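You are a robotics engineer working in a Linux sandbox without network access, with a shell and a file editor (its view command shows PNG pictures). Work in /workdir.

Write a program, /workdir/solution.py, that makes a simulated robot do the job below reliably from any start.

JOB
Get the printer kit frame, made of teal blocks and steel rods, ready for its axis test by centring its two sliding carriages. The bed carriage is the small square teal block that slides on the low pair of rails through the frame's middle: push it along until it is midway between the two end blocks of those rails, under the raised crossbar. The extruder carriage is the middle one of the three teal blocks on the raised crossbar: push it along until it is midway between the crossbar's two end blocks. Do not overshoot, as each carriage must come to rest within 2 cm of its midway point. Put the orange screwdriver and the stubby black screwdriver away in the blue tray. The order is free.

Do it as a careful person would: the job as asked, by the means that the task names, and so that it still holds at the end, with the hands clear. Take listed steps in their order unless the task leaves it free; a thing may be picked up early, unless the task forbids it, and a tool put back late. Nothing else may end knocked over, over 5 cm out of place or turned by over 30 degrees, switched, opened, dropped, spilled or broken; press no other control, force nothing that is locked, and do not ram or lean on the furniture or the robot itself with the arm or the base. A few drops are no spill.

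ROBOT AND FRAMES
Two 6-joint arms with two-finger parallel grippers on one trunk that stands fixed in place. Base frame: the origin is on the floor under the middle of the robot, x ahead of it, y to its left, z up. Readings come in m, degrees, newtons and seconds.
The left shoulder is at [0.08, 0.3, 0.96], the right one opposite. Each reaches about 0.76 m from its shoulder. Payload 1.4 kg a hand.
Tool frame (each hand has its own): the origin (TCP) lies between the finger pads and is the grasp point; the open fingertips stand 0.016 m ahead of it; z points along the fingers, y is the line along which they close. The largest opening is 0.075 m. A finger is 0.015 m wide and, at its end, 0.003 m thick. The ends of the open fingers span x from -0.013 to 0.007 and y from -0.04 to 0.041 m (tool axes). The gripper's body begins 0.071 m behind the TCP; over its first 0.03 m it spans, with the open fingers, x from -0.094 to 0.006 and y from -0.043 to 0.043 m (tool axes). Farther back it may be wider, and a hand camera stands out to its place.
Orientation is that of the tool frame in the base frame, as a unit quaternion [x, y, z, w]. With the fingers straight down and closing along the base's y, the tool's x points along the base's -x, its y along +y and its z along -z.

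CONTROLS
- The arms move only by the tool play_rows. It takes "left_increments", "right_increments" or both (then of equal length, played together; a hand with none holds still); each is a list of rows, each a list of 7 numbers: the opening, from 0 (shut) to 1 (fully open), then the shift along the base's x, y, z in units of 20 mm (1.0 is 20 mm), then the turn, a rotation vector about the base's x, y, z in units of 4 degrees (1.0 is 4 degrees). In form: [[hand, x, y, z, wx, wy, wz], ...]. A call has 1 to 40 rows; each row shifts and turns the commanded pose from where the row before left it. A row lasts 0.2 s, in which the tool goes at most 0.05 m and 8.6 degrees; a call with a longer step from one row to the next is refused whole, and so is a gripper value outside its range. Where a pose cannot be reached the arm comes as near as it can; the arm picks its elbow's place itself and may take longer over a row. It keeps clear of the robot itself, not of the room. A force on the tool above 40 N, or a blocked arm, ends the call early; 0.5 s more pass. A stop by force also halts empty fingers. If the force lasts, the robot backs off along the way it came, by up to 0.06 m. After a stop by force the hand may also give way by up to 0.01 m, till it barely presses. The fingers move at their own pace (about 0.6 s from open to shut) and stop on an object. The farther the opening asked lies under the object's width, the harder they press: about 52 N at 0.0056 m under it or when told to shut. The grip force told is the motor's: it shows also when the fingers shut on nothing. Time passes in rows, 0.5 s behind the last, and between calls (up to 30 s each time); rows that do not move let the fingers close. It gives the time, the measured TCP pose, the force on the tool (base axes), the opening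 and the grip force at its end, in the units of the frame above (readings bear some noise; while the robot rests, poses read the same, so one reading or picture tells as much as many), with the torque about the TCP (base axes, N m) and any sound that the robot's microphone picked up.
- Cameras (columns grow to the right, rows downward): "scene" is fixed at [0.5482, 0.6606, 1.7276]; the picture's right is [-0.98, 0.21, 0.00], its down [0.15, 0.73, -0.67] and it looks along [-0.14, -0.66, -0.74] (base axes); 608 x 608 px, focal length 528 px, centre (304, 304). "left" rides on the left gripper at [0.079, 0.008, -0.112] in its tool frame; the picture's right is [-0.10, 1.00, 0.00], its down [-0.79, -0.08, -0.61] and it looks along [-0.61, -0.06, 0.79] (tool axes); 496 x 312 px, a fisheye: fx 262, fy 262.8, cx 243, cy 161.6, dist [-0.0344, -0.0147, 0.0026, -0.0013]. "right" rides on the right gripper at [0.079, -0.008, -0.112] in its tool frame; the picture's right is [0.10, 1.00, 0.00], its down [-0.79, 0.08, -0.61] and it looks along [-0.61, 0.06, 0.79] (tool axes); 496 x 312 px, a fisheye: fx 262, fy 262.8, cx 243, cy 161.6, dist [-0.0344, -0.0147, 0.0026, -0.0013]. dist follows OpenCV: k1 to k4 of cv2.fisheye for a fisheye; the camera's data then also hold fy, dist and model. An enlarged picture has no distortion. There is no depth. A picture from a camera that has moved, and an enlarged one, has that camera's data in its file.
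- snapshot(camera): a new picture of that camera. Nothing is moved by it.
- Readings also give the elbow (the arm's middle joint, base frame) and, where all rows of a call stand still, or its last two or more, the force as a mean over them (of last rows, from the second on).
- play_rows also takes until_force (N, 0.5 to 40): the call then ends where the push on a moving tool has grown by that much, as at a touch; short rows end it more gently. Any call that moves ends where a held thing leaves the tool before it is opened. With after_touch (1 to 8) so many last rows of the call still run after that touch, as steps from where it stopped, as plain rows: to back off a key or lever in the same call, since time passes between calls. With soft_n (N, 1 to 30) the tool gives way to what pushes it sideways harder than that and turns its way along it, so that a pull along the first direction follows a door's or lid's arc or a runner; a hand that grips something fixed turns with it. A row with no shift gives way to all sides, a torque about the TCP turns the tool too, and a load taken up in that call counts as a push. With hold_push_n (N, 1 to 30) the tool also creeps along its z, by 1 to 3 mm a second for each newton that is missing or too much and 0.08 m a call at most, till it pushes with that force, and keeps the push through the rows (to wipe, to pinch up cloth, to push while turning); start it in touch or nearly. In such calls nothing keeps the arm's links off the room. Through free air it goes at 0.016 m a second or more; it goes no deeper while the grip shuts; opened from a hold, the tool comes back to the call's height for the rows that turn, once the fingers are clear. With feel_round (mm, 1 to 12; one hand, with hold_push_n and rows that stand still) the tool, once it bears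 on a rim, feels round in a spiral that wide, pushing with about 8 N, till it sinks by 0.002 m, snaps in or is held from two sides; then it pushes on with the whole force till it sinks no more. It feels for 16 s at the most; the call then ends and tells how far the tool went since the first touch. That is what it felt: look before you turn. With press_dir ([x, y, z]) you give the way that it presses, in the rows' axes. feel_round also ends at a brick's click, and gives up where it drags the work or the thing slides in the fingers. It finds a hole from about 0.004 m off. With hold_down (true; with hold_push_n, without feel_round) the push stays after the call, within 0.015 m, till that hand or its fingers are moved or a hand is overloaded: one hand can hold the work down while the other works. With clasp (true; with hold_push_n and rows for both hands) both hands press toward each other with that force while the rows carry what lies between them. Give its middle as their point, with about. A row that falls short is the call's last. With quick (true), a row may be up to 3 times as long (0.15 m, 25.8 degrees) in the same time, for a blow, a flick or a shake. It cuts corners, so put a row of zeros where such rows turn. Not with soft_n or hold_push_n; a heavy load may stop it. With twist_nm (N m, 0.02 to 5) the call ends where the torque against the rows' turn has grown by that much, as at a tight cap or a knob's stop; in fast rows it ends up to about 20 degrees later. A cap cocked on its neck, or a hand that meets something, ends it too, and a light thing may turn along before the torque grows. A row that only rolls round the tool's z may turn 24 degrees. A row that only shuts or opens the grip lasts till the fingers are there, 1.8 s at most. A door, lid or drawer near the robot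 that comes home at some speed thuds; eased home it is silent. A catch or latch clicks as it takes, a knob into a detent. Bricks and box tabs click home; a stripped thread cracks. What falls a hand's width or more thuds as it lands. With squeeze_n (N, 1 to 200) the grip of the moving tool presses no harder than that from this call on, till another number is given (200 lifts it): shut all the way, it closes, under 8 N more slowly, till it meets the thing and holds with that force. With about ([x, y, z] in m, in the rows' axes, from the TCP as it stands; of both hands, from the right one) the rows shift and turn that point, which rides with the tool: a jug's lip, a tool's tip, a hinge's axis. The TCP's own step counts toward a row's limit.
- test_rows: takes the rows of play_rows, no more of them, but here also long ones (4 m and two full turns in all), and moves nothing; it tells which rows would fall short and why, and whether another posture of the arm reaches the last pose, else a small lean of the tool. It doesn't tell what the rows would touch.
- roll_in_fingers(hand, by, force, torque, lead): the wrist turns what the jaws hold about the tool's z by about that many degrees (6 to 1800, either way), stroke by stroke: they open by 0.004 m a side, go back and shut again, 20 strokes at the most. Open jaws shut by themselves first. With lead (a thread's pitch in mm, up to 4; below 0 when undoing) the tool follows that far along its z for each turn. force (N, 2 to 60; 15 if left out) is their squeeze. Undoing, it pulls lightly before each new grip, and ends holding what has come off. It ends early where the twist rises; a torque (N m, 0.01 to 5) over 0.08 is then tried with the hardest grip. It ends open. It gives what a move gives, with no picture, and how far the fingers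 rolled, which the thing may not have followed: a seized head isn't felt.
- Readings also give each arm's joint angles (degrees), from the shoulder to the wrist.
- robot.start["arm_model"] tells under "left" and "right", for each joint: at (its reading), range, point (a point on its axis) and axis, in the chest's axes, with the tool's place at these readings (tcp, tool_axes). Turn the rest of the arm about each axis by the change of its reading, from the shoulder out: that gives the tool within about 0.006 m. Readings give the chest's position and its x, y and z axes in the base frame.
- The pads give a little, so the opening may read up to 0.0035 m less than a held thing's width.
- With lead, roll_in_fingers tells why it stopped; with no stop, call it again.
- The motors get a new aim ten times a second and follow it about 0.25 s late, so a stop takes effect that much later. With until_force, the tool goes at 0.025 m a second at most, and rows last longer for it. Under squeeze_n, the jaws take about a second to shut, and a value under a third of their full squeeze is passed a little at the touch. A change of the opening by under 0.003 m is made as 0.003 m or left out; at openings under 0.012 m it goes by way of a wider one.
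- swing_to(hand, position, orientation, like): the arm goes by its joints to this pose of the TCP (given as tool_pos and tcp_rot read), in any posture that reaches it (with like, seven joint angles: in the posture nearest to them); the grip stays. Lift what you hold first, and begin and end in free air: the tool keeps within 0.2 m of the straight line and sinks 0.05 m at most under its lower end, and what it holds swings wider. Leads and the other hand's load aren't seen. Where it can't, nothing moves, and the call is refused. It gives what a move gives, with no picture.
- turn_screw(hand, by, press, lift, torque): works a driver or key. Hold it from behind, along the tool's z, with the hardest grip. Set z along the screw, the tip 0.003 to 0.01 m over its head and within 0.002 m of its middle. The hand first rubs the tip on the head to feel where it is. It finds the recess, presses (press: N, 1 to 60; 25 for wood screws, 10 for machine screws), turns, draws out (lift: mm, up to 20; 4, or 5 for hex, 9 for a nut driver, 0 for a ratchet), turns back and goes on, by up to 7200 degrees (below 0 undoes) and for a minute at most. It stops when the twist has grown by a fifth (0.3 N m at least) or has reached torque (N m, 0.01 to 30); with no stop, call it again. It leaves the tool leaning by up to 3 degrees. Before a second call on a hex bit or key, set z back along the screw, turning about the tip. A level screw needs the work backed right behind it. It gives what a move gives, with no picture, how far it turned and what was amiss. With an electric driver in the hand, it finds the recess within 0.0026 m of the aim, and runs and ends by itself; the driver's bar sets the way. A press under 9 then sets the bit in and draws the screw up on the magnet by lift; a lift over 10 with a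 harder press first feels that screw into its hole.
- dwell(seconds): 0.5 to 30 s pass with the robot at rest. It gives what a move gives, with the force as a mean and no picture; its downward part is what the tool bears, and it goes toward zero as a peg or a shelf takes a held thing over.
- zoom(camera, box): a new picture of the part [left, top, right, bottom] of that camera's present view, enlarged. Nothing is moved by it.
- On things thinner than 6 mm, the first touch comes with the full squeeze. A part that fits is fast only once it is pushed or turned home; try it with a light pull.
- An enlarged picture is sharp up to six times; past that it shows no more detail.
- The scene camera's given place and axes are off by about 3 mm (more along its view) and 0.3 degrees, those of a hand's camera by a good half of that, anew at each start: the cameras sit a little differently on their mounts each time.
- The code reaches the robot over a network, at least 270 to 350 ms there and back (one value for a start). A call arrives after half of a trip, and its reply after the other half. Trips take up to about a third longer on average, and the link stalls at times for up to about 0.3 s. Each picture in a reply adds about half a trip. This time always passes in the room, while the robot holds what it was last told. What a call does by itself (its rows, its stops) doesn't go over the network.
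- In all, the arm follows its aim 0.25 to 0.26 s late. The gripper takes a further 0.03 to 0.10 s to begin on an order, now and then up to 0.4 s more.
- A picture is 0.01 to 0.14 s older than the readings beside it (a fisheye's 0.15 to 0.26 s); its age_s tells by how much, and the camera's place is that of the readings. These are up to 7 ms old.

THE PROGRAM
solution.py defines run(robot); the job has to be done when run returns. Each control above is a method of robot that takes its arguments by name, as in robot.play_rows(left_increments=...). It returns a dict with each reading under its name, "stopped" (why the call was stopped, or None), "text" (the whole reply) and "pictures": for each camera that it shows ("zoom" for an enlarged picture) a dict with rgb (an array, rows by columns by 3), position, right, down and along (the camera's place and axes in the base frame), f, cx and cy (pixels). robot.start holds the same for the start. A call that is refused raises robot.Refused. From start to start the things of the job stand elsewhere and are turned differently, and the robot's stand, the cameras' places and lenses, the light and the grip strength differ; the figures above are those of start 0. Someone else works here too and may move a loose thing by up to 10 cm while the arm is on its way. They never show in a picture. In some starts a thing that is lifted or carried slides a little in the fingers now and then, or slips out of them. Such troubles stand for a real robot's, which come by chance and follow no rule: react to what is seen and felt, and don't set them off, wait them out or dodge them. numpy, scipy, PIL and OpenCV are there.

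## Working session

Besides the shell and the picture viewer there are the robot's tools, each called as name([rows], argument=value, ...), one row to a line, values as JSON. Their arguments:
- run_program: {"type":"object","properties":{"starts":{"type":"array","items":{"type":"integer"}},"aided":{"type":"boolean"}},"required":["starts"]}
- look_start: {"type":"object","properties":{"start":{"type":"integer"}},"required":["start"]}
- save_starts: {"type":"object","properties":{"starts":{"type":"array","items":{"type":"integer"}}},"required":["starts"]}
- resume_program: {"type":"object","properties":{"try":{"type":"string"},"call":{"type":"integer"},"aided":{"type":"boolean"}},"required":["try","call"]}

Start 0 reads:
clock: 0.0
left_tool_pos: [0.3978, 0.3002, 0.8853]
left_tcp_rot: [0.001, 1.0, -0.003, 0.002]
left_ft_force: [-0.3, -0.1, 0.7]
left_torque: [-0.03, -0.02, -0.01]
left_opening: 0.0749
left_grip_force: 0.2
left_joint angles: [-0.2, 26.7, 0.0, 93.2, 59.9, 89.7, -0.3]
left_elbow: [0.199, 0.3, 1.1962]
right_tool_pos: [0.3977, -0.2999, 0.8842]
right_tcp_rot: [-0.005, 1.0, -0.004, 0.001]
right_ft_force: [-0.9, 0.4, 1.0]
right_torque: [0.05, 0.01, 0.02]
right_opening: 0.0749
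right_grip_force: 0.0
right_joint angles: [0.2, 26.8, 0.0, 93.3, 59.8, 90.4, -0.4]
right_elbow: [0.1988, -0.2989, 1.1959]
chest position: [-0.0, -0.0001, 0.9601]
chest axes: [[1.0, 0.0, 0.0], [0.0, 1.0, 0.0], [0.0, 0.0, 1.0]]
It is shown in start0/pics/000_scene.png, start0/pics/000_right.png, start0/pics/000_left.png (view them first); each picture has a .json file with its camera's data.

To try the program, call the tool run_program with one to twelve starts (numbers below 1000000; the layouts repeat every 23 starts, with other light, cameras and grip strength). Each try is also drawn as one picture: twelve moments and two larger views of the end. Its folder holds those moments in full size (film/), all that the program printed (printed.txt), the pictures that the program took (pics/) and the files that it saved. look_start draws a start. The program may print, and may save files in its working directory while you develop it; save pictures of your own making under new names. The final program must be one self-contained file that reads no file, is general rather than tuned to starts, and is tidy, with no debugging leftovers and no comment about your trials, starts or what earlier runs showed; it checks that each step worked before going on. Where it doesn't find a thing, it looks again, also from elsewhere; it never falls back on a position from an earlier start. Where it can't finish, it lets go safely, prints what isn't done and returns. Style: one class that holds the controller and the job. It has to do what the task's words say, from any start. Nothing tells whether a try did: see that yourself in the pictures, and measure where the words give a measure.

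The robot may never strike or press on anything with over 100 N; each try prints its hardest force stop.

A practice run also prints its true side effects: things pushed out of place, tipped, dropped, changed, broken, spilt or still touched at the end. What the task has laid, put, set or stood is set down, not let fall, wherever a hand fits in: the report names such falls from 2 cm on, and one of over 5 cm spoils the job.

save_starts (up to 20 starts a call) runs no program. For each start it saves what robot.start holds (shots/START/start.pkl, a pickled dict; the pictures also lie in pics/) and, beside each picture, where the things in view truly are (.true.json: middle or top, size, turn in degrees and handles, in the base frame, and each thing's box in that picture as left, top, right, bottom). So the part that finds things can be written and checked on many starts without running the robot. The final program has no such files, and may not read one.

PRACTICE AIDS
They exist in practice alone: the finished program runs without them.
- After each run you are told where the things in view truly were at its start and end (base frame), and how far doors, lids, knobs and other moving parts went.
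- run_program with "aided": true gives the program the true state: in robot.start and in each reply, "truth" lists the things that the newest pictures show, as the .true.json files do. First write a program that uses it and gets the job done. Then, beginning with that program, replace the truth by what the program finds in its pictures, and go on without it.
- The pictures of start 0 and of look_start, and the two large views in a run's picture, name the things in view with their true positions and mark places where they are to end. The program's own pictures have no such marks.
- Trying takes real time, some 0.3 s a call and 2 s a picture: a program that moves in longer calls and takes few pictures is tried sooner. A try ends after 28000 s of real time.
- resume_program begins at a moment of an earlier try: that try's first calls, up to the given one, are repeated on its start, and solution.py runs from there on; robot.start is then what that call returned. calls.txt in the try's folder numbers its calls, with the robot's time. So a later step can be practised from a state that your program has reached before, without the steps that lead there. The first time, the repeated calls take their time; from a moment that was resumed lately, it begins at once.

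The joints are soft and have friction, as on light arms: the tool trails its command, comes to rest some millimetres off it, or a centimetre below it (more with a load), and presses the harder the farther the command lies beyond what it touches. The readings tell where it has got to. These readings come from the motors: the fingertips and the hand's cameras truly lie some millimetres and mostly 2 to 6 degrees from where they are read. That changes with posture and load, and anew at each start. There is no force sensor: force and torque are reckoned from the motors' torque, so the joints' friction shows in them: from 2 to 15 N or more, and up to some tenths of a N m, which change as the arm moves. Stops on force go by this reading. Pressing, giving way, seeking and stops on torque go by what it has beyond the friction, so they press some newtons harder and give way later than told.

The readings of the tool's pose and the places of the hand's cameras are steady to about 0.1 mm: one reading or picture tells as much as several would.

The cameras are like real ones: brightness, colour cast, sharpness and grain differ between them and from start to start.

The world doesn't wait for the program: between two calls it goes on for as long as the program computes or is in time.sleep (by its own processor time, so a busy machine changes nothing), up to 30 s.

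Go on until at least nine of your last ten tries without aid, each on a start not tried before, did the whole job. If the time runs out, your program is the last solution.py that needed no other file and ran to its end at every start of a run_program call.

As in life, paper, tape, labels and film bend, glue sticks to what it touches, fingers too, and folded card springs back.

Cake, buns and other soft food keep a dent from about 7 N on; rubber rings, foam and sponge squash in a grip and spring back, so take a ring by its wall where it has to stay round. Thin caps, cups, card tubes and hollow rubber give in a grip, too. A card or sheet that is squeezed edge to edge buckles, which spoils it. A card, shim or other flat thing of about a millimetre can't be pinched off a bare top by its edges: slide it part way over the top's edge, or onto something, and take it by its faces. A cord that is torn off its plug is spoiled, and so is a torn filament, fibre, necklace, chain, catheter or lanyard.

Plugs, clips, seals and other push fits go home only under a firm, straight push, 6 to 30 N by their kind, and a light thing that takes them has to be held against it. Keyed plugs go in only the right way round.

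```bash
cd /workdir; ls -laR . | head -50; cat start0/pics/*.json; nproc; free -g; python3 -c "import cv2, scipy, numpy; print(cv2.__version__, scipy.__version__, numpy.__version__)"; pip list 2>/dev/null
```

```text
.:
total 16
drwxr-xr-x  4 agent agent 4096 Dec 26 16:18 .
drwxr-xr-x 22 root  root  4096 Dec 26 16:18 ..
drwxr-xr-x  2 agent agent 4096 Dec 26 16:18 pics
drwxr-xr-x  3 agent agent 4096 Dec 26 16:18 start0

./pics:
total 8
drwxr-xr-x 2 agent agent 4096 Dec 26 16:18 .
drwxr-xr-x 4 agent agent 4096 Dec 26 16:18 ..

./start0:
total 12
drwxr-xr-x 3 agent agent 4096 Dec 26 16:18 .
drwxr-xr-x 4 agent agent 4096 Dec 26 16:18 ..
drwxr-xr-x 2 agent agent 4096 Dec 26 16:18 pics

./start0/pics:
total 1116
drwxr-xr-x 2 agent agent   4096 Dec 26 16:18 .
drwxr-xr-x 3 agent agent   4096 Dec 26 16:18 ..
-rw-r--r-- 1 agent agent    275 Jan  1  1970 000_left.json
-rw-r--r-- 1 agent agent 270637 Jan  1  1970 000_left.png
-rw-r--r-- 1 agent agent    278 Jan  1  1970 000_right.json
-rw-r--r-- 1 agent agent 232642 Jan  1  1970 000_right.png
-rw-r--r-- 1 agent agent    198 Jan  1  1970 000_scene.json
-rw-r--r-- 1 agent agent 613920 Jan  1  1970 000_scene.png
{"position": [0.3198, 0.31, 0.9977], "right": [0.1019, 0.9948, -0.0054], "down": [0.7834, -0.0769, 0.6168], "along": [0.6131, -0.067, -0.7872], "f": 262.0, "cx": 243.0, "cy": 161.6, "fy": 262.8, "dist": [-0.0344, -0.0147, 0.0026, -0.0013], "model": "fisheye", "age_s": 0.177}{"position": [0.3189, -0.3088, 0.9967], "right": [-0.1056, 0.9944, -0.0072], "down": [0.7839, 0.0878, 0.6145], "along": [0.6118, 0.0593, -0.7888], "f": 262.0, "cx": 243.0, "cy": 161.6, "fy": 262.8, "dist": [-0.0344, -0.0147, 0.0026, -0.0013], "model": "fisheye", "age_s": 0.202}{"position": [0.5482, 0.6606, 1.7276], "right": [-0.9784, 0.2066, 0.0], "down": [0.1533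, 0.7261, -0.6703], "along": [-0.1385, -0.6558, -0.7421], "f": 528.0, "cx": 304.0, "cy": 304.0, "age_s": 0.108}2
               total        used        free      shared  buff/cache   available
Mem:               3           0           3           0           0           3
Swap:              0           0           0
4.12.0 1.16.1 2.3.5
```

View /workdir/start0/pics/000_scene.png

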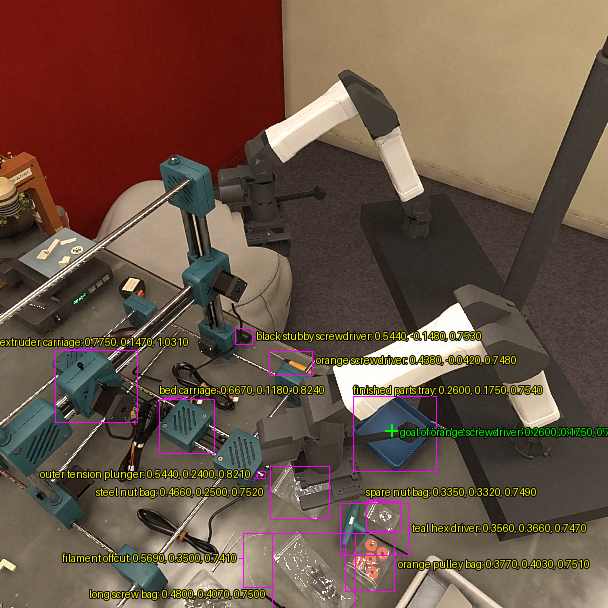

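View /workdir/start0/pics/000_left.png

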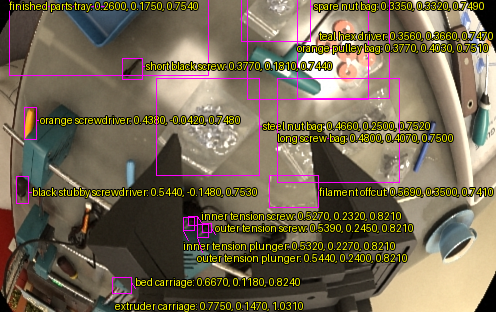

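View /workdir/start0/pics/000_right.png

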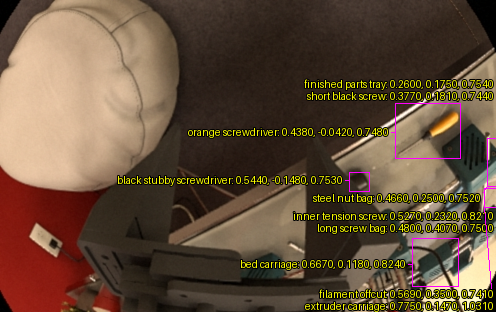

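save_starts(starts=[0,1,2,3,4,5,6,7,8,9,10,11,12,13,14,15,16,17,18,19])

```text
shots/0: start.pkl, pics/000_scene.true.json, pics/000_right.true.json, pics/000_left.true.json
shots/1: start.pkl, pics/000_scene.true.json, pics/000_right.true.json, pics/000_left.true.json
shots/2: start.pkl, pics/000_scene.true.json, pics/000_right.true.json, pics/000_left.true.json
shots/3: start.pkl, pics/000_scene.true.json, pics/000_right.true.json, pics/000_left.true.json
shots/4: start.pkl, pics/000_scene.true.json, pics/000_right.true.json, pics/000_left.true.json
shots/5: start.pkl, pics/000_scene.true.json, pics/000_right.true.json, pics/000_left.true.json
shots/6: start.pkl, pics/000_scene.true.json, pics/000_right.true.json, pics/000_left.true.json
shots/7: start.pkl, pics/000_scene.true.json, pics/000_right.true.json, pics/000_left.true.json
shots/8: start.pkl, pics/000_scene.true.json, pics/000_right.true.json, pics/000_left.true.json
shots/9: start.pkl, pics/000_scene.true.json, pics/000_right.true.json, pics/000_left.true.json
shots/10: start.pkl, pics/000_scene.true.json, pics/000_right.true.json, pics/000_left.true.json
shots/11: start.pkl, pics/000_scene.true.json, pics/000_right.true.json, pics/000_left.true.json
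shots/12: start.pkl, pics/000_scene.true.json, pics/000_right.true.json, pics/000_left.true.json
shots/13: start.pkl, pics/000_scene.true.json, pics/000_right.true.json, pics/000_left.true.json
shots/14: start.pkl, pics/000_scene.true.json, pics/000_right.true.json, pics/000_left.true.json
shots/15: start.pkl, pics/000_scene.true.json, pics/000_right.true.json, pics/000_left.true.json
shots/16: start.pkl, pics/000_scene.true.json, pics/000_right.true.json, pics/000_left.true.json
shots/17: start.pkl, pics/000_scene.true.json, pics/000_right.true.json, pics/000_left.true.json
shots/18: start.pkl, pics/000_scene.true.json, pics/000_right.true.json, pics/000_left.true.json
shots/19: start.pkl, pics/000_scene.true.json, pics/000_right.true.json, pics/000_left.true.json
```

save_starts(starts=[20,21,22,23,24,25,26,27,28,29,30,31,32,33,34,35,36,37,38,39])

```text
shots/20: start.pkl, pics/000_scene.true.json, pics/000_right.true.json, pics/000_left.true.json
shots/21: start.pkl, pics/000_scene.true.json, pics/000_right.true.json, pics/000_left.true.json
shots/22: start.pkl, pics/000_scene.true.json, pics/000_right.true.json, pics/000_left.true.json
shots/23: start.pkl, pics/000_scene.true.json, pics/000_right.true.json, pics/000_left.true.json
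shots/24: start.pkl, pics/000_scene.true.json, pics/000_right.true.json, pics/000_left.true.json
shots/25: start.pkl, pics/000_scene.true.json, pics/000_right.true.json, pics/000_left.true.json
shots/26: start.pkl, pics/000_scene.true.json, pics/000_right.true.json, pics/000_left.true.json
shots/27: start.pkl, pics/000_scene.true.json, pics/000_right.true.json, pics/000_left.true.json
shots/28: start.pkl, pics/000_scene.true.json, pics/000_right.true.json, pics/000_left.true.json
shots/29: start.pkl, pics/000_scene.true.json, pics/000_right.true.json, pics/000_left.true.json
shots/30: start.pkl, pics/000_scene.true.json, pics/000_right.true.json, pics/000_left.true.json
shots/31: start.pkl, pics/000_scene.true.json, pics/000_right.true.json, pics/000_left.true.json
shots/32: start.pkl, pics/000_scene.true.json, pics/000_right.true.json, pics/000_left.true.json
shots/33: start.pkl, pics/000_scene.true.json, pics/000_right.true.json, pics/000_left.true.json
shots/34: start.pkl, pics/000_scene.true.json, pics/000_right.true.json, pics/000_left.true.json
shots/35: start.pkl, pics/000_scene.true.json, pics/000_right.true.json, pics/000_left.true.json
shots/36: start.pkl, pics/000_scene.true.json, pics/000_right.true.json, pics/000_left.true.json
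shots/37: start.pkl, pics/000_scene.true.json, pics/000_right.true.json, pics/000_left.true.json
shots/38: start.pkl, pics/000_scene.true.json, pics/000_right.true.json, pics/000_left.true.json
shots/39: start.pkl, pics/000_scene.true.json, pics/000_right.true.json, pics/000_left.true.json
```

```bash
cd /workdir; ls -R shots/0; python3 -c "
import pickle, json
s=pickle.load(open('shots/0/start.pkl','rb'))
for k,v in s.items():
    if k=='pictures':
        for c,p in v.items(): print(c,{a:(b if a!='rgb' else b.shape) for a,b in p.items()})
    else: print(k,':',v)
print(open('shots/0/pics/000_scene.true.json').read())
"
```

```text
shots/0:
pics
start.pkl

shots/0/pics:
000_left.json
000_left.png
000_left.true.json
000_right.json
000_right.png
000_right.true.json
000_scene.json
000_scene.png
000_scene.true.json
stopped : None
text : clock: 0.0
left_tool_pos: [0.3978, 0.3002, 0.8853]
left_tcp_rot: [0.001, 1.0, -0.003, 0.002]
left_ft_force: [-0.3, -0.1, 0.7]
left_torque: [-0.03, -0.02, -0.01]
left_opening: 0.0749
left_grip_force: 0.2
left_joint angles: [-0.2, 26.7, 0.0, 93.2, 59.9, 89.7, -0.3]
left_elbow: [0.199, 0.3, 1.1962]
right_tool_pos: [0.3977, -0.2999, 0.8842]
right_tcp_rot: [-0.005, 1.0, -0.004, 0.001]
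right_ft_force: [-0.9, 0.4, 1.0]
right_torque: [0.05, 0.01, 0.02]
right_opening: 0.0749
right_grip_force: 0.0
right_joint angles: [0.2, 26.8, 0.0, 93.3, 59.8, 90.4, -0.4]
right_elbow: [0.1988, -0.2989, 1.1959]
chest position: [-0.0, -0.0001, 0.9601]
chest axes: [[1.0, 0.0, 0.0], [0.0, 1.0, 0.0], [0.0, 0.0, 1.0]]
clock : 0.0
left_tool_pos : [0.3978, 0.3002, 0.8853]
left_tcp_rot : [0.001, 1.0, -0.003, 0.002]
left_ft_force : [-0.3, -0.1, 0.7]
left_torque : [-0.03, -0.02, -0.01]
left_opening : 0.0749
left_grip_force : 0.2
left_joint angles : [-0.2, 26.7, 0.0, 93.2, 59.9, 89.7, -0.3]
left_elbow : [0.199, 0.3, 1.1962]
right_tool_pos : [0.3977, -0.2999, 0.8842]
right_tcp_rot : [-0.005, 1.0, -0.004, 0.001]
right_ft_force : [-0.9, 0.4, 1.0]
right_torque : [0.05, 0.01, 0.02]
right_opening : 0.0749
right_grip_force : 0.0
right_joint angles : [0.2, 26.8, 0.0, 93.3, 59.8, 90.4, -0.4]
right_elbow : [0.1988, -0.2989, 1.1959]
chest position : [-0.0, -0.0001, 0.9601]
chest axes : [[1.0, 0.0, 0.0], [0.0, 1.0, 0.0], [0.0, 0.0, 1.0]]
scene {'position': array([0.5482, 0.6606, 1.7276]), 'right': array([-0.9784,  0.2066,  0.    ]), 'down': array([ 0.1533,  0.7261, -0.6703]), 'along': array([-0.1385, -0.6558, -0.7421]), 'f': 528.0, 'cx': 304.0, 'cy': 304.0, 'age_s': 0.108, 'rgb': (608, 608, 3)}
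right {'position': array([ 0.3189, -0.3088,  0.9967]), 'right': array([-0.1056,  0.9944, -0.0072]), 'down': array([0.7839, 0.0878, 0.6145]), 'along': array([ 0.6118,  0.0593, -0.7888]), 'f': 262.0, 'cx': 243.0, 'cy': 161.6, 'fy': 262.8, 'dist': array([-0.0344, -0.0147,  0.0026, -0.0013]), 'model': 'fisheye', 'age_s': 0.202, 'rgb': (312, 496, 3)}
left {'position': array([0.3198, 0.31  , 0.9977]), 'right': array([ 0.1019,  0.9948, -0.0054]), 'down': array([ 0.7834, -0.0769,  0.6168]), 'along': array([ 0.6131, -0.067 , -0.7872]), 'f': 262.0, 'cx': 243.0, 'cy': 161.6, 'fy': 262.8, 'dist': array([-0.0344, -0.0147,  0.0026, -0.0013]), 'model': 'fisheye', 'age_s': 0.177, 'rgb': (312, 496, 3)}
arm_model : {'left': {'at': [-0.15, 26.7, 0.0, 93.19, 59.89, 89.66, -0.3], 'range': [[-148.0, 173.0], [-88.0, 118.0], [0.0, 0.0], [2.0, 175.0], [-88.0, 88.0], [2.0, 178.0], [-118.0, 118.0]], 'point': [[0.06, 0.3, -0.0409], [0.08, 0.3, 0.0], [0.08, 0.3, 0.0], [0.1986, 0.3003, 0.2358], [0.4409, 0.301, 0.1658], [0.4807, 0.3011, 0.0919], [0.4413, 0.3008, 0.0565]], 'axis': [[0.0, 0.0, -1.0], [-0.0027, 1.0, 0.0], [0.0, 0.0, 0.0], [-0.0027, 1.0, 0.0], [-0.0027, 1.0, 0.0], [1.0, 0.0027, 0.0037], [-0.0037, 0.0059, 1.0]], 'slides': [False, False, False, False, False, False, False], 'tcp': [0.3978, 0.3002, -0.0747], 'tool_axes': [[-1.0, 0.0026, -0.0037], [0.0026, 1.0, -0.0058], [0.0037, -0.0059, -1.0]]}, 'right': {'at': [0.23, 26.81, 0.0, 93.3, 59.77, 90.39, -0.36], 'range': [[-148.0, 173.0], [-88.0, 118.0], [0.0, 0.0], [2.0, 175.0], [-88.0, 88.0], [2.0, 178.0], [-118.0, 118.0]], 'point': [[0.06, -0.3, -0.0409], [0.08, -0.2999, 0.0], [0.08, -0.2999, 0.0], [0.1991, -0.2994, 0.2356], [0.4411, -0.2985, 0.1646], [0.4808, -0.2983, 0.0907], [0.4414, -0.2987, 0.0553]], 'axis': [[0.0, 0.0, 1.0], [-0.004, 1.0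, 0.0], [0.0, 0.0, 0.0], [-0.004, 1.0, 0.0], [-0.004, 1.0, 0.0], [-1.0, -0.004, -0.0022], [0.0022, -0.0067, -1.0]], 'slides': [False, False, False, False, False, False, False], 'tcp': [0.3976, -0.3, -0.0758], 'tool_axes': [[-0.9999, -0.0102, -0.0021], [-0.0102, 0.9999, -0.0068], [0.0022, -0.0067, -1.0]]}}
{"time_s": 0.0, "things": [{"name": "black stubby screwdriver", "centre": [0.544, -0.148, 0.753], "size": [0.072, 0.026, 0.026], "yaw": -45.0, "tilt": 0, "foot_top_z": [0.74, 0.766], "box": [235, 328, 252, 344]}, {"name": "finished parts tray", "centre": [0.26, 0.175, 0.754], "size": [0.13, 0.12, 0.028], "yaw": -148.0, "tilt": 0, "foot_top_z": [0.74, 0.768], "box": [353, 396, 436, 471]}, {"name": "orange screwdriver", "centre": [0.438, -0.042, 0.748], "size": [0.112, 0.016, 0.016], "yaw": -45.0, "tilt": 0, "foot_top_z": [0.74, 0.756], "box": [269, 351, 312, 375]}, {"name": "bed carriage", "centre": [0.667, 0.118, 0.824], "handles": [[0.667, 0.117, 0.836]], "moves": "slides", "axis": [0.74, -0.67, 0.0], "now": -0.075, "shut_open": [-0.125, 0.12], "box": [159, 399, 214, 453]}, {"name": "extruder carriage", "centre": [0.775, 0.147, 1.031], "handles": [[0.783, 0.137, 1.052]], "moves": "slides", "axis": [0.71, 0.71, 0.0], "now": 0.1, "shut_open": [-0.085, 0.115], "box": [55, 350, 137, 422]}, {"name": "teal hex driver", "centre": [0.356, 0.366, 0.747], "size": [0.074, 0.121, 0.021], "yaw": -122.0, "tilt": 4, "foot_top_z": [0.732, 0.762], "box": [340, 503, 408, 555]}, {"name": "spare nut bag", "centre": [0.335, 0.332, 0.749], "size": [0.052, 0.029, 0.018], "yaw": -45.0, "tilt": 0, "foot_top_z": [0.74, 0.758], "box": [366, 501, 400, 531]}, {"name": "steel nut bag", "centre": [0.466, 0.25, 0.752], "size": [0.096, 0.071, 0.023], "yaw": -45.0, "tilt": 0, "foot_top_z": [0.74, 0.763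], "box": [270, 466, 329, 519]}, {"name": "inner tension screw", "centre": [0.527, 0.232, 0.821], "handles": [[0.524, 0.235, 0.821]], "moves": "turns", "axis": [0.74, -0.67, 0.0], "pivot": [0.522, 0.237, 0.821], "now": 0.0, "shut_open": [0.0, 1080.0]}, {"name": "outer tension screw", "centre": [0.539, 0.245, 0.821], "handles": [[0.536, 0.248, 0.821]], "moves": "turns", "axis": [0.74, -0.67, 0.0], "pivot": [0.534, 0.25, 0.821], "now": 0.0, "shut_open": [0.0, 1080.0]}, {"name": "inner tension plunger", "centre": [0.532, 0.227, 0.821], "moves": "slides", "axis": [0.74, -0.67, 0.0], "now": 0.0, "shut_open": [0.0, 0.002]}, {"name": "outer tension plunger", "centre": [0.544, 0.24, 0.821], "moves": "slides", "axis": [0.74, -0.67, 0.0], "now": 0.0, "shut_open": [0.0, 0.002], "box": [257, 471, 265, 478]}, {"name": "orange pulley bag", "centre": [0.377, 0.403, 0.751], "size": [0.056, 0.071, 0.023], "yaw": -44.0, "tilt": 0, "foot_top_z": [0.74, 0.763], "box": [345, 533, 394, 591]}, {"name": "short black screw", "centre": [0.377, 0.181, 0.744], "size": [0.025, 0.008, 0.008], "yaw": 123.0, "tilt": 5, "foot_top_z": [0.738, 0.749]}, {"name": "long screw bag", "centre": [0.48, 0.407, 0.75], "size": [0.149, 0.084, 0.02], "yaw": -45.0, "tilt": 0, "foot_top_z": [0.74, 0.76], "box": [272, 533, 355, 608]}, {"name": "filament offcut", "centre": [0.569, 0.35, 0.741], "size": [0.06, 0.093, 0.002], "yaw": -45.0, "tilt": 0, "foot_top_z": [0.74, 0.742], "box": [243, 533, 272, 587]}]}
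```

```bash
cd /workdir; cat > tools_common.py <<'E'
import pickle, json, numpy as np, cv2
def load(n): return pickle.load(open(f'/workdir/shots/{n}/start.pkl','rb'))
def truth(n):
    d={}
    for c in ('scene','left','right'):
        for t in json.load(open(f'/workdir/shots/{n}/pics/000_{c}.true.json'))['things']:
            d.setdefault(t['name'],t)
    return d
E
python3 -c "
from tools_common import *
for n in range(40):
    t=truth(n); s=load(n)
    def f(k):
        if k not in t: return '---'
        x=t[k]
        return str(x['centre'])+' '+str(x.get('yaw',x.get('axis')))+' '+str(x.get('now',''))
    print(n, 'B',f('black stubby screwdriver'),'O',f('orange screwdriver'),'T',f('finished parts tray'),'\n     bed',f('bed carriage'),'ex',f('extruder carriage'), s['pictures']['scene']['position'], s['pictures']['scene']['f'])
import itertools
ims=[load(n)['pictures']['scene']['rgb'] for n in range(24)]
for k in range(4):
    g=np.vstack([np.hstack(ims[k*6+r*3:k*6+r*3+3]) for r in range(2)])
    cv2.imwrite(f'/tmp/g{k}.png',g[...,::-1])
"
```

```text
0 B [0.544, -0.148, 0.753] -45.0  O [0.438, -0.042, 0.748] -45.0  T [0.26, 0.175, 0.754] -148.0  
     bed [0.667, 0.118, 0.824] [0.74, -0.67, 0.0] -0.075 ex [0.775, 0.147, 1.031] [0.71, 0.71, 0.0] 0.1 [0.5482 0.6606 1.7276] 528.0
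1 B [0.544, -0.218, 0.753] -45.0  O [0.438, -0.113, 0.748] -45.0  T [0.244, 0.108, 0.754] 141.0  
     bed [0.667, 0.047, 0.824] [0.74, -0.67, 0.0] -0.075 ex [0.775, 0.076, 1.031] [0.71, 0.71, 0.0] 0.1 [0.6043 0.7561 1.574 ] 698.9
2 B [0.23, -0.539, 0.753] -90.0  O [0.23, -0.389, 0.748] -90.0  T [0.265, 0.02, 0.754] 54.0  
     bed [0.505, -0.439, 0.824] [0.05, -1.0, 0.0] -0.075 ex [0.602, -0.494, 1.031] [1.0, 0.0, 0.0] 0.1 [0.6646 0.3745 1.7714] 667.8
3 B [0.544, -0.218, 0.753] -45.0  O [0.438, -0.113, 0.748] -45.0  T [0.234, 0.186, 0.754] -119.0  
     bed [0.667, 0.047, 0.824] [0.74, -0.67, 0.0] -0.075 ex [0.775, 0.076, 1.031] [0.71, 0.71, 0.0] 0.1 [0.767  0.6807 1.6237] 765.9
4 B [0.544, -0.218, 0.753] -45.0  O [0.438, -0.113, 0.748] -45.0  T [0.264, 0.15, 0.754] 0.0  
     bed [0.667, 0.047, 0.824] [0.74, -0.67, 0.0] -0.075 ex [0.775, 0.076, 1.031] [0.71, 0.71, 0.0] 0.1 [0.3796 0.8881 1.9867] 757.2
5 B [0.544, -0.148, 0.753] -45.0  O [0.438, -0.042, 0.748] -45.0  T [0.256, 0.163, 0.754] -20.0  
     bed [0.667, 0.118, 0.824] [0.74, -0.67, 0.0] -0.075 ex [0.775, 0.147, 1.031] [0.71, 0.71, 0.0] 0.1 [ 0.608  -0.5099  1.6583] 548.3
6 B [0.544, -0.006, 0.753] -45.0  O [0.438, 0.1, 0.748] -45.0  T [0.252, 0.395, 0.754] 150.0  
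     bed [0.667, 0.259, 0.824] [0.74, -0.67, 0.0] -0.075 ex [0.775, 0.288, 1.031] [0.71, 0.71, 0.0] 0.1 [5.0000e-04 8.0510e-01 1.6806e+00] 638.8
7 B [0.28, -0.589, 0.753] -90.0  O [0.28, -0.439, 0.748] -90.0  T [0.298, -0.049, 0.754] 109.0  
     bed [0.555, -0.489, 0.824] [0.05, -1.0, 0.0] -0.075 ex [0.652, -0.544, 1.031] [1.0, 0.0, 0.0] 0.1 [0.9196 0.117  1.8423] 544.5
8 B [0.544, -0.218, 0.753] -45.0  O [0.438, -0.113, 0.748] -45.0  T [0.216, 0.161, 0.754] -135.0  
     bed [0.667, 0.047, 0.824] [0.74, -0.67, 0.0] -0.075 ex [0.775, 0.076, 1.031] [0.71, 0.71, 0.0] 0.1 [0.0279 1.14   2.2796] 835.2
9 B [0.28, -0.539, 0.753] -90.0  O [0.28, -0.389, 0.748] -90.0  T [0.338, -0.076, 0.754] 118.0  
     bed [0.555, -0.439, 0.824] [0.05, -1.0, 0.0] -0.075 ex [0.652, -0.494, 1.031] [1.0, 0.0, 0.0] 0.1 [1.0034 0.3253 2.1108] 816.1
10 B [0.544, -0.148, 0.753] -45.0  O [0.438, -0.042, 0.748] -45.0  T [0.253, 0.245, 0.754] 166.0  
     bed [0.667, 0.118, 0.824] [0.74, -0.67, 0.0] -0.075 ex [0.775, 0.147, 1.031] [0.71, 0.71, 0.0] 0.1 [ 0.7099 -0.594   1.496 ] 578.3
11 B [0.544, -0.148, 0.753] -45.0  O [0.438, -0.042, 0.748] -45.0  T [0.239, 0.249, 0.754] 116.0  
     bed [0.667, 0.118, 0.824] [0.74, -0.67, 0.0] -0.075 ex [0.775, 0.147, 1.031] [0.71, 0.71, 0.0] 0.1 [ 0.7636 -0.5018  1.5801] 626.9
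12 B [0.544, -0.218, 0.753] -45.0  O [0.438, -0.113, 0.748] -45.0  T [0.303, 0.054, 0.754] 142.0  
     bed [0.667, 0.047, 0.824] [0.74, -0.67, 0.0] -0.075 ex [0.775, 0.076, 1.031] [0.71, 0.71, 0.0] 0.1 [0.2638 0.8933 1.8955] 793.1
13 B [0.28, -0.589, 0.753] -90.0  O [0.28, -0.439, 0.748] -90.0  T [0.355, -0.028, 0.754] -144.0  
     bed [0.555, -0.489, 0.824] [0.05, -1.0, 0.0] -0.075 ex [0.652, -0.544, 1.031] [1.0, 0.0, 0.0] 0.1 [0.786  0.4503 1.7255] 617.4
14 B [0.28, -0.589, 0.753] -90.0  O [0.28, -0.439, 0.748] -90.0  T [0.314, -0.147, 0.754] 19.0  
     bed [0.555, -0.489, 0.824] [0.05, -1.0, 0.0] -0.075 ex [0.652, -0.544, 1.031] [1.0, 0.0, 0.0] 0.1 [0.9697 0.6382 1.9606] 835.2
15 B [0.544, -0.218, 0.753] -45.0  O [0.438, -0.113, 0.748] -45.0  T [0.303, 0.079, 0.754] -51.0  
     bed [0.667, 0.047, 0.824] [0.74, -0.67, 0.0] -0.075 ex [0.775, 0.076, 1.031] [0.71, 0.71, 0.0] 0.1 [-0.0329  0.5787  2.0443] 835.2
16 B [0.28, -0.539, 0.753] -90.0  O [0.28, -0.389, 0.748] -90.0  T [0.337, -0.062, 0.754] -29.0  
     bed [0.555, -0.439, 0.824] [0.05, -1.0, 0.0] -0.075 ex [0.652, -0.494, 1.031] [1.0, 0.0, 0.0] 0.1 [1.1913 0.0671 1.5292] 608.8
17 B [0.28, -0.539, 0.753] -90.0  O [0.28, -0.389, 0.748] -90.0  T [0.337, -0.069, 0.754] 95.0  
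     bed [0.555, -0.439, 0.824] [0.05, -1.0, 0.0] -0.075 ex [0.652, -0.494, 1.031] [1.0, 0.0, 0.0] 0.1 [0.419  0.6497 2.0926] 835.2
18 B [0.544, -0.218, 0.753] -45.0  O [0.438, -0.113, 0.748] -45.0  T [0.262, 0.076, 0.754] -19.0  
     bed [0.667, 0.047, 0.824] [0.74, -0.67, 0.0] -0.075 ex [0.775, 0.076, 1.031] [0.71, 0.71, 0.0] 0.1 [0.3701 0.7202 1.6178] 530.1
19 B [0.544, -0.148, 0.753] -45.0  O [0.438, -0.042, 0.748] -45.0  T [0.229, 0.291, 0.754] -33.0  
     bed [0.667, 0.118, 0.824] [0.74, -0.67, 0.0] -0.075 ex [0.775, 0.147, 1.031] [0.71, 0.71, 0.0] 0.1 [-0.1164  1.4606  1.9437] 835.2
20 B [0.544, -0.148, 0.753] -45.0  O [0.438, -0.042, 0.748] -45.0  T [0.246, 0.252, 0.754] -77.0  
     bed [0.667, 0.118, 0.824] [0.74, -0.67, 0.0] -0.075 ex [0.775, 0.147, 1.031] [0.71, 0.71, 0.0] 0.1 [0.1794 0.6578 1.7533] 580.7
21 B [0.33, -0.539, 0.753] -90.0  O [0.33, -0.389, 0.748] -90.0  T [0.342, 0.017, 0.754] 91.0  
     bed [0.605, -0.439, 0.824] [0.05, -1.0, 0.0] -0.075 ex [0.702, -0.494, 1.031] [1.0, 0.0, 0.0] 0.1 [0.7163 0.651  2.0736] 835.2
22 B [0.544, -0.218, 0.753] -45.0  O [0.438, -0.113, 0.748] -45.0  T [0.262, 0.142, 0.754] -97.0  
     bed [0.667, 0.047, 0.824] [0.74, -0.67, 0.0] -0.075 ex [0.775, 0.076, 1.031] [0.71, 0.71, 0.0] 0.1 [ 1.0284 -0.6743  1.8367] 835.2
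23 B [0.544, -0.148, 0.753] -45.0  O [0.438, -0.042, 0.748] -45.0  T [0.26, 0.175, 0.754] -148.0  
     bed [0.667, 0.118, 0.824] [0.74, -0.67, 0.0] -0.075 ex [0.775, 0.147, 1.031] [0.71, 0.71, 0.0] 0.1 [0.5716 1.1378 2.3088] 835.2
24 B [0.544, -0.218, 0.753] -45.0  O [0.438, -0.113, 0.748] -45.0  T [0.244, 0.108, 0.754] 141.0  
     bed [0.667, 0.047, 0.824] [0.74, -0.67, 0.0] -0.075 ex [0.775, 0.076, 1.031] [0.71, 0.71, 0.0] 0.1 [0.5592 0.7546 1.5907] 530.8
25 B [0.23, -0.539, 0.753] -90.0  O [0.23, -0.389, 0.748] -90.0  T [0.265, 0.02, 0.754] 54.0  
     bed [0.505, -0.439, 0.824] [0.05, -1.0, 0.0] -0.075 ex [0.602, -0.494, 1.031] [1.0, 0.0, 0.0] 0.1 [0.5442 0.363  1.8241] 587.2
26 B [0.544, -0.218, 0.753] -45.0  O [0.438, -0.113, 0.748] -45.0  T [0.234, 0.186, 0.754] -119.0  
     bed [0.667, 0.047, 0.824] [0.74, -0.67, 0.0] -0.075 ex [0.775, 0.076, 1.031] [0.71, 0.71, 0.0] 0.1 [0.3868 0.6227 1.7859] 516.1
27 B [0.544, -0.218, 0.753] -45.0  O [0.438, -0.113, 0.748] -45.0  T [0.264, 0.15, 0.754] 0.0  
     bed [0.667, 0.047, 0.824] [0.74, -0.67, 0.0] -0.075 ex [0.775, 0.076, 1.031] [0.71, 0.71, 0.0] 0.1 [0.2082 1.1074 2.3107] 835.2
28 B [0.544, -0.148, 0.753] -45.0  O [0.438, -0.042, 0.748] -45.0  T [0.256, 0.163, 0.754] -20.0  
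     bed [0.667, 0.118, 0.824] [0.74, -0.67, 0.0] -0.075 ex [0.775, 0.147, 1.031] [0.71, 0.71, 0.0] 0.1 [0.2904 0.8916 1.9949] 751.8
29 B [0.544, -0.006, 0.753] -45.0  O [0.438, 0.1, 0.748] -45.0  T [0.252, 0.395, 0.754] 150.0  
     bed [0.667, 0.259, 0.824] [0.74, -0.67, 0.0] -0.075 ex [0.775, 0.288, 1.031] [0.71, 0.71, 0.0] 0.1 [0.7836 1.1961 1.7987] 814.5
30 B [0.28, -0.589, 0.753] -90.0  O [0.28, -0.439, 0.748] -90.0  T [0.298, -0.049, 0.754] 109.0  
     bed [0.555, -0.489, 0.824] [0.05, -1.0, 0.0] -0.075 ex [0.652, -0.544, 1.031] [1.0, 0.0, 0.0] 0.1 [0.4124 0.5316 1.7683] 640.8
31 B [0.544, -0.218, 0.753] -45.0  O [0.438, -0.113, 0.748] -45.0  T [0.216, 0.161, 0.754] -135.0  
     bed [0.667, 0.047, 0.824] [0.74, -0.67, 0.0] -0.075 ex [0.775, 0.076, 1.031] [0.71, 0.71, 0.0] 0.1 [0.8798 1.4264 1.8909] 835.2
32 B [0.28, -0.539, 0.753] -90.0  O [0.28, -0.389, 0.748] -90.0  T [0.338, -0.076, 0.754] 118.0  
     bed [0.555, -0.439, 0.824] [0.05, -1.0, 0.0] -0.075 ex [0.652, -0.494, 1.031] [1.0, 0.0, 0.0] 0.1 [0.8803 0.3211 1.7309] 607.2
33 B [0.544, -0.148, 0.753] -45.0  O [0.438, -0.042, 0.748] -45.0  T [0.253, 0.245, 0.754] 166.0  
     bed [0.667, 0.118, 0.824] [0.74, -0.67, 0.0] -0.075 ex [0.775, 0.147, 1.031] [0.71, 0.71, 0.0] 0.1 [0.6416 0.7661 1.6301] 776.5
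34 B [0.544, -0.148, 0.753] -45.0  O [0.438, -0.042, 0.748] -45.0  T [0.239, 0.249, 0.754] 116.0  
     bed [0.667, 0.118, 0.824] [0.74, -0.67, 0.0] -0.075 ex [0.775, 0.147, 1.031] [0.71, 0.71, 0.0] 0.1 [0.158  0.6165 1.7793] 594.1
35 B [0.544, -0.218, 0.753] -45.0  O [0.438, -0.113, 0.748] -45.0  T [0.303, 0.054, 0.754] 142.0  
     bed [0.667, 0.047, 0.824] [0.74, -0.67, 0.0] -0.075 ex [0.775, 0.076, 1.031] [0.71, 0.71, 0.0] 0.1 [0.5953 0.5676 1.7148] 557.6
36 B [0.28, -0.589, 0.753] -90.0  O [0.28, -0.439, 0.748] -90.0  T [0.355, -0.028, 0.754] -144.0  
     bed [0.555, -0.489, 0.824] [0.05, -1.0, 0.0] -0.075 ex [0.652, -0.544, 1.031] [1.0, 0.0, 0.0] 0.1 [0.8582 0.3779 1.737 ] 587.1
37 B [0.28, -0.589, 0.753] -90.0  O [0.28, -0.439, 0.748] -90.0  T [0.314, -0.147, 0.754] 19.0  
     bed [0.555, -0.489, 0.824] [0.05, -1.0, 0.0] -0.075 ex [0.652, -0.544, 1.03] [1.0, 0.0, 0.0] 0.0998 [1.0012 0.2181 1.7339] 630.3
38 B [0.544, -0.218, 0.753] -45.0  O [0.438, -0.113, 0.748] -45.0  T [0.303, 0.079, 0.754] -51.0  
     bed [0.667, 0.047, 0.824] [0.74, -0.67, 0.0] -0.075 ex [0.775, 0.076, 1.031] [0.71, 0.71, 0.0] 0.1 [0.6637 0.5177 1.7405] 563.9
39 B [0.28, -0.539, 0.753] -90.0  O [0.28, -0.389, 0.748] -90.0  T [0.337, -0.062, 0.754] -29.0  
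     bed [0.555, -0.439, 0.824] [0.05, -1.0, 0.0] -0.075 ex [0.652, -0.494, 1.031] [1.0, 0.0, 0.0] 0.1 [0.9841 0.083  1.7682] 580.1
```

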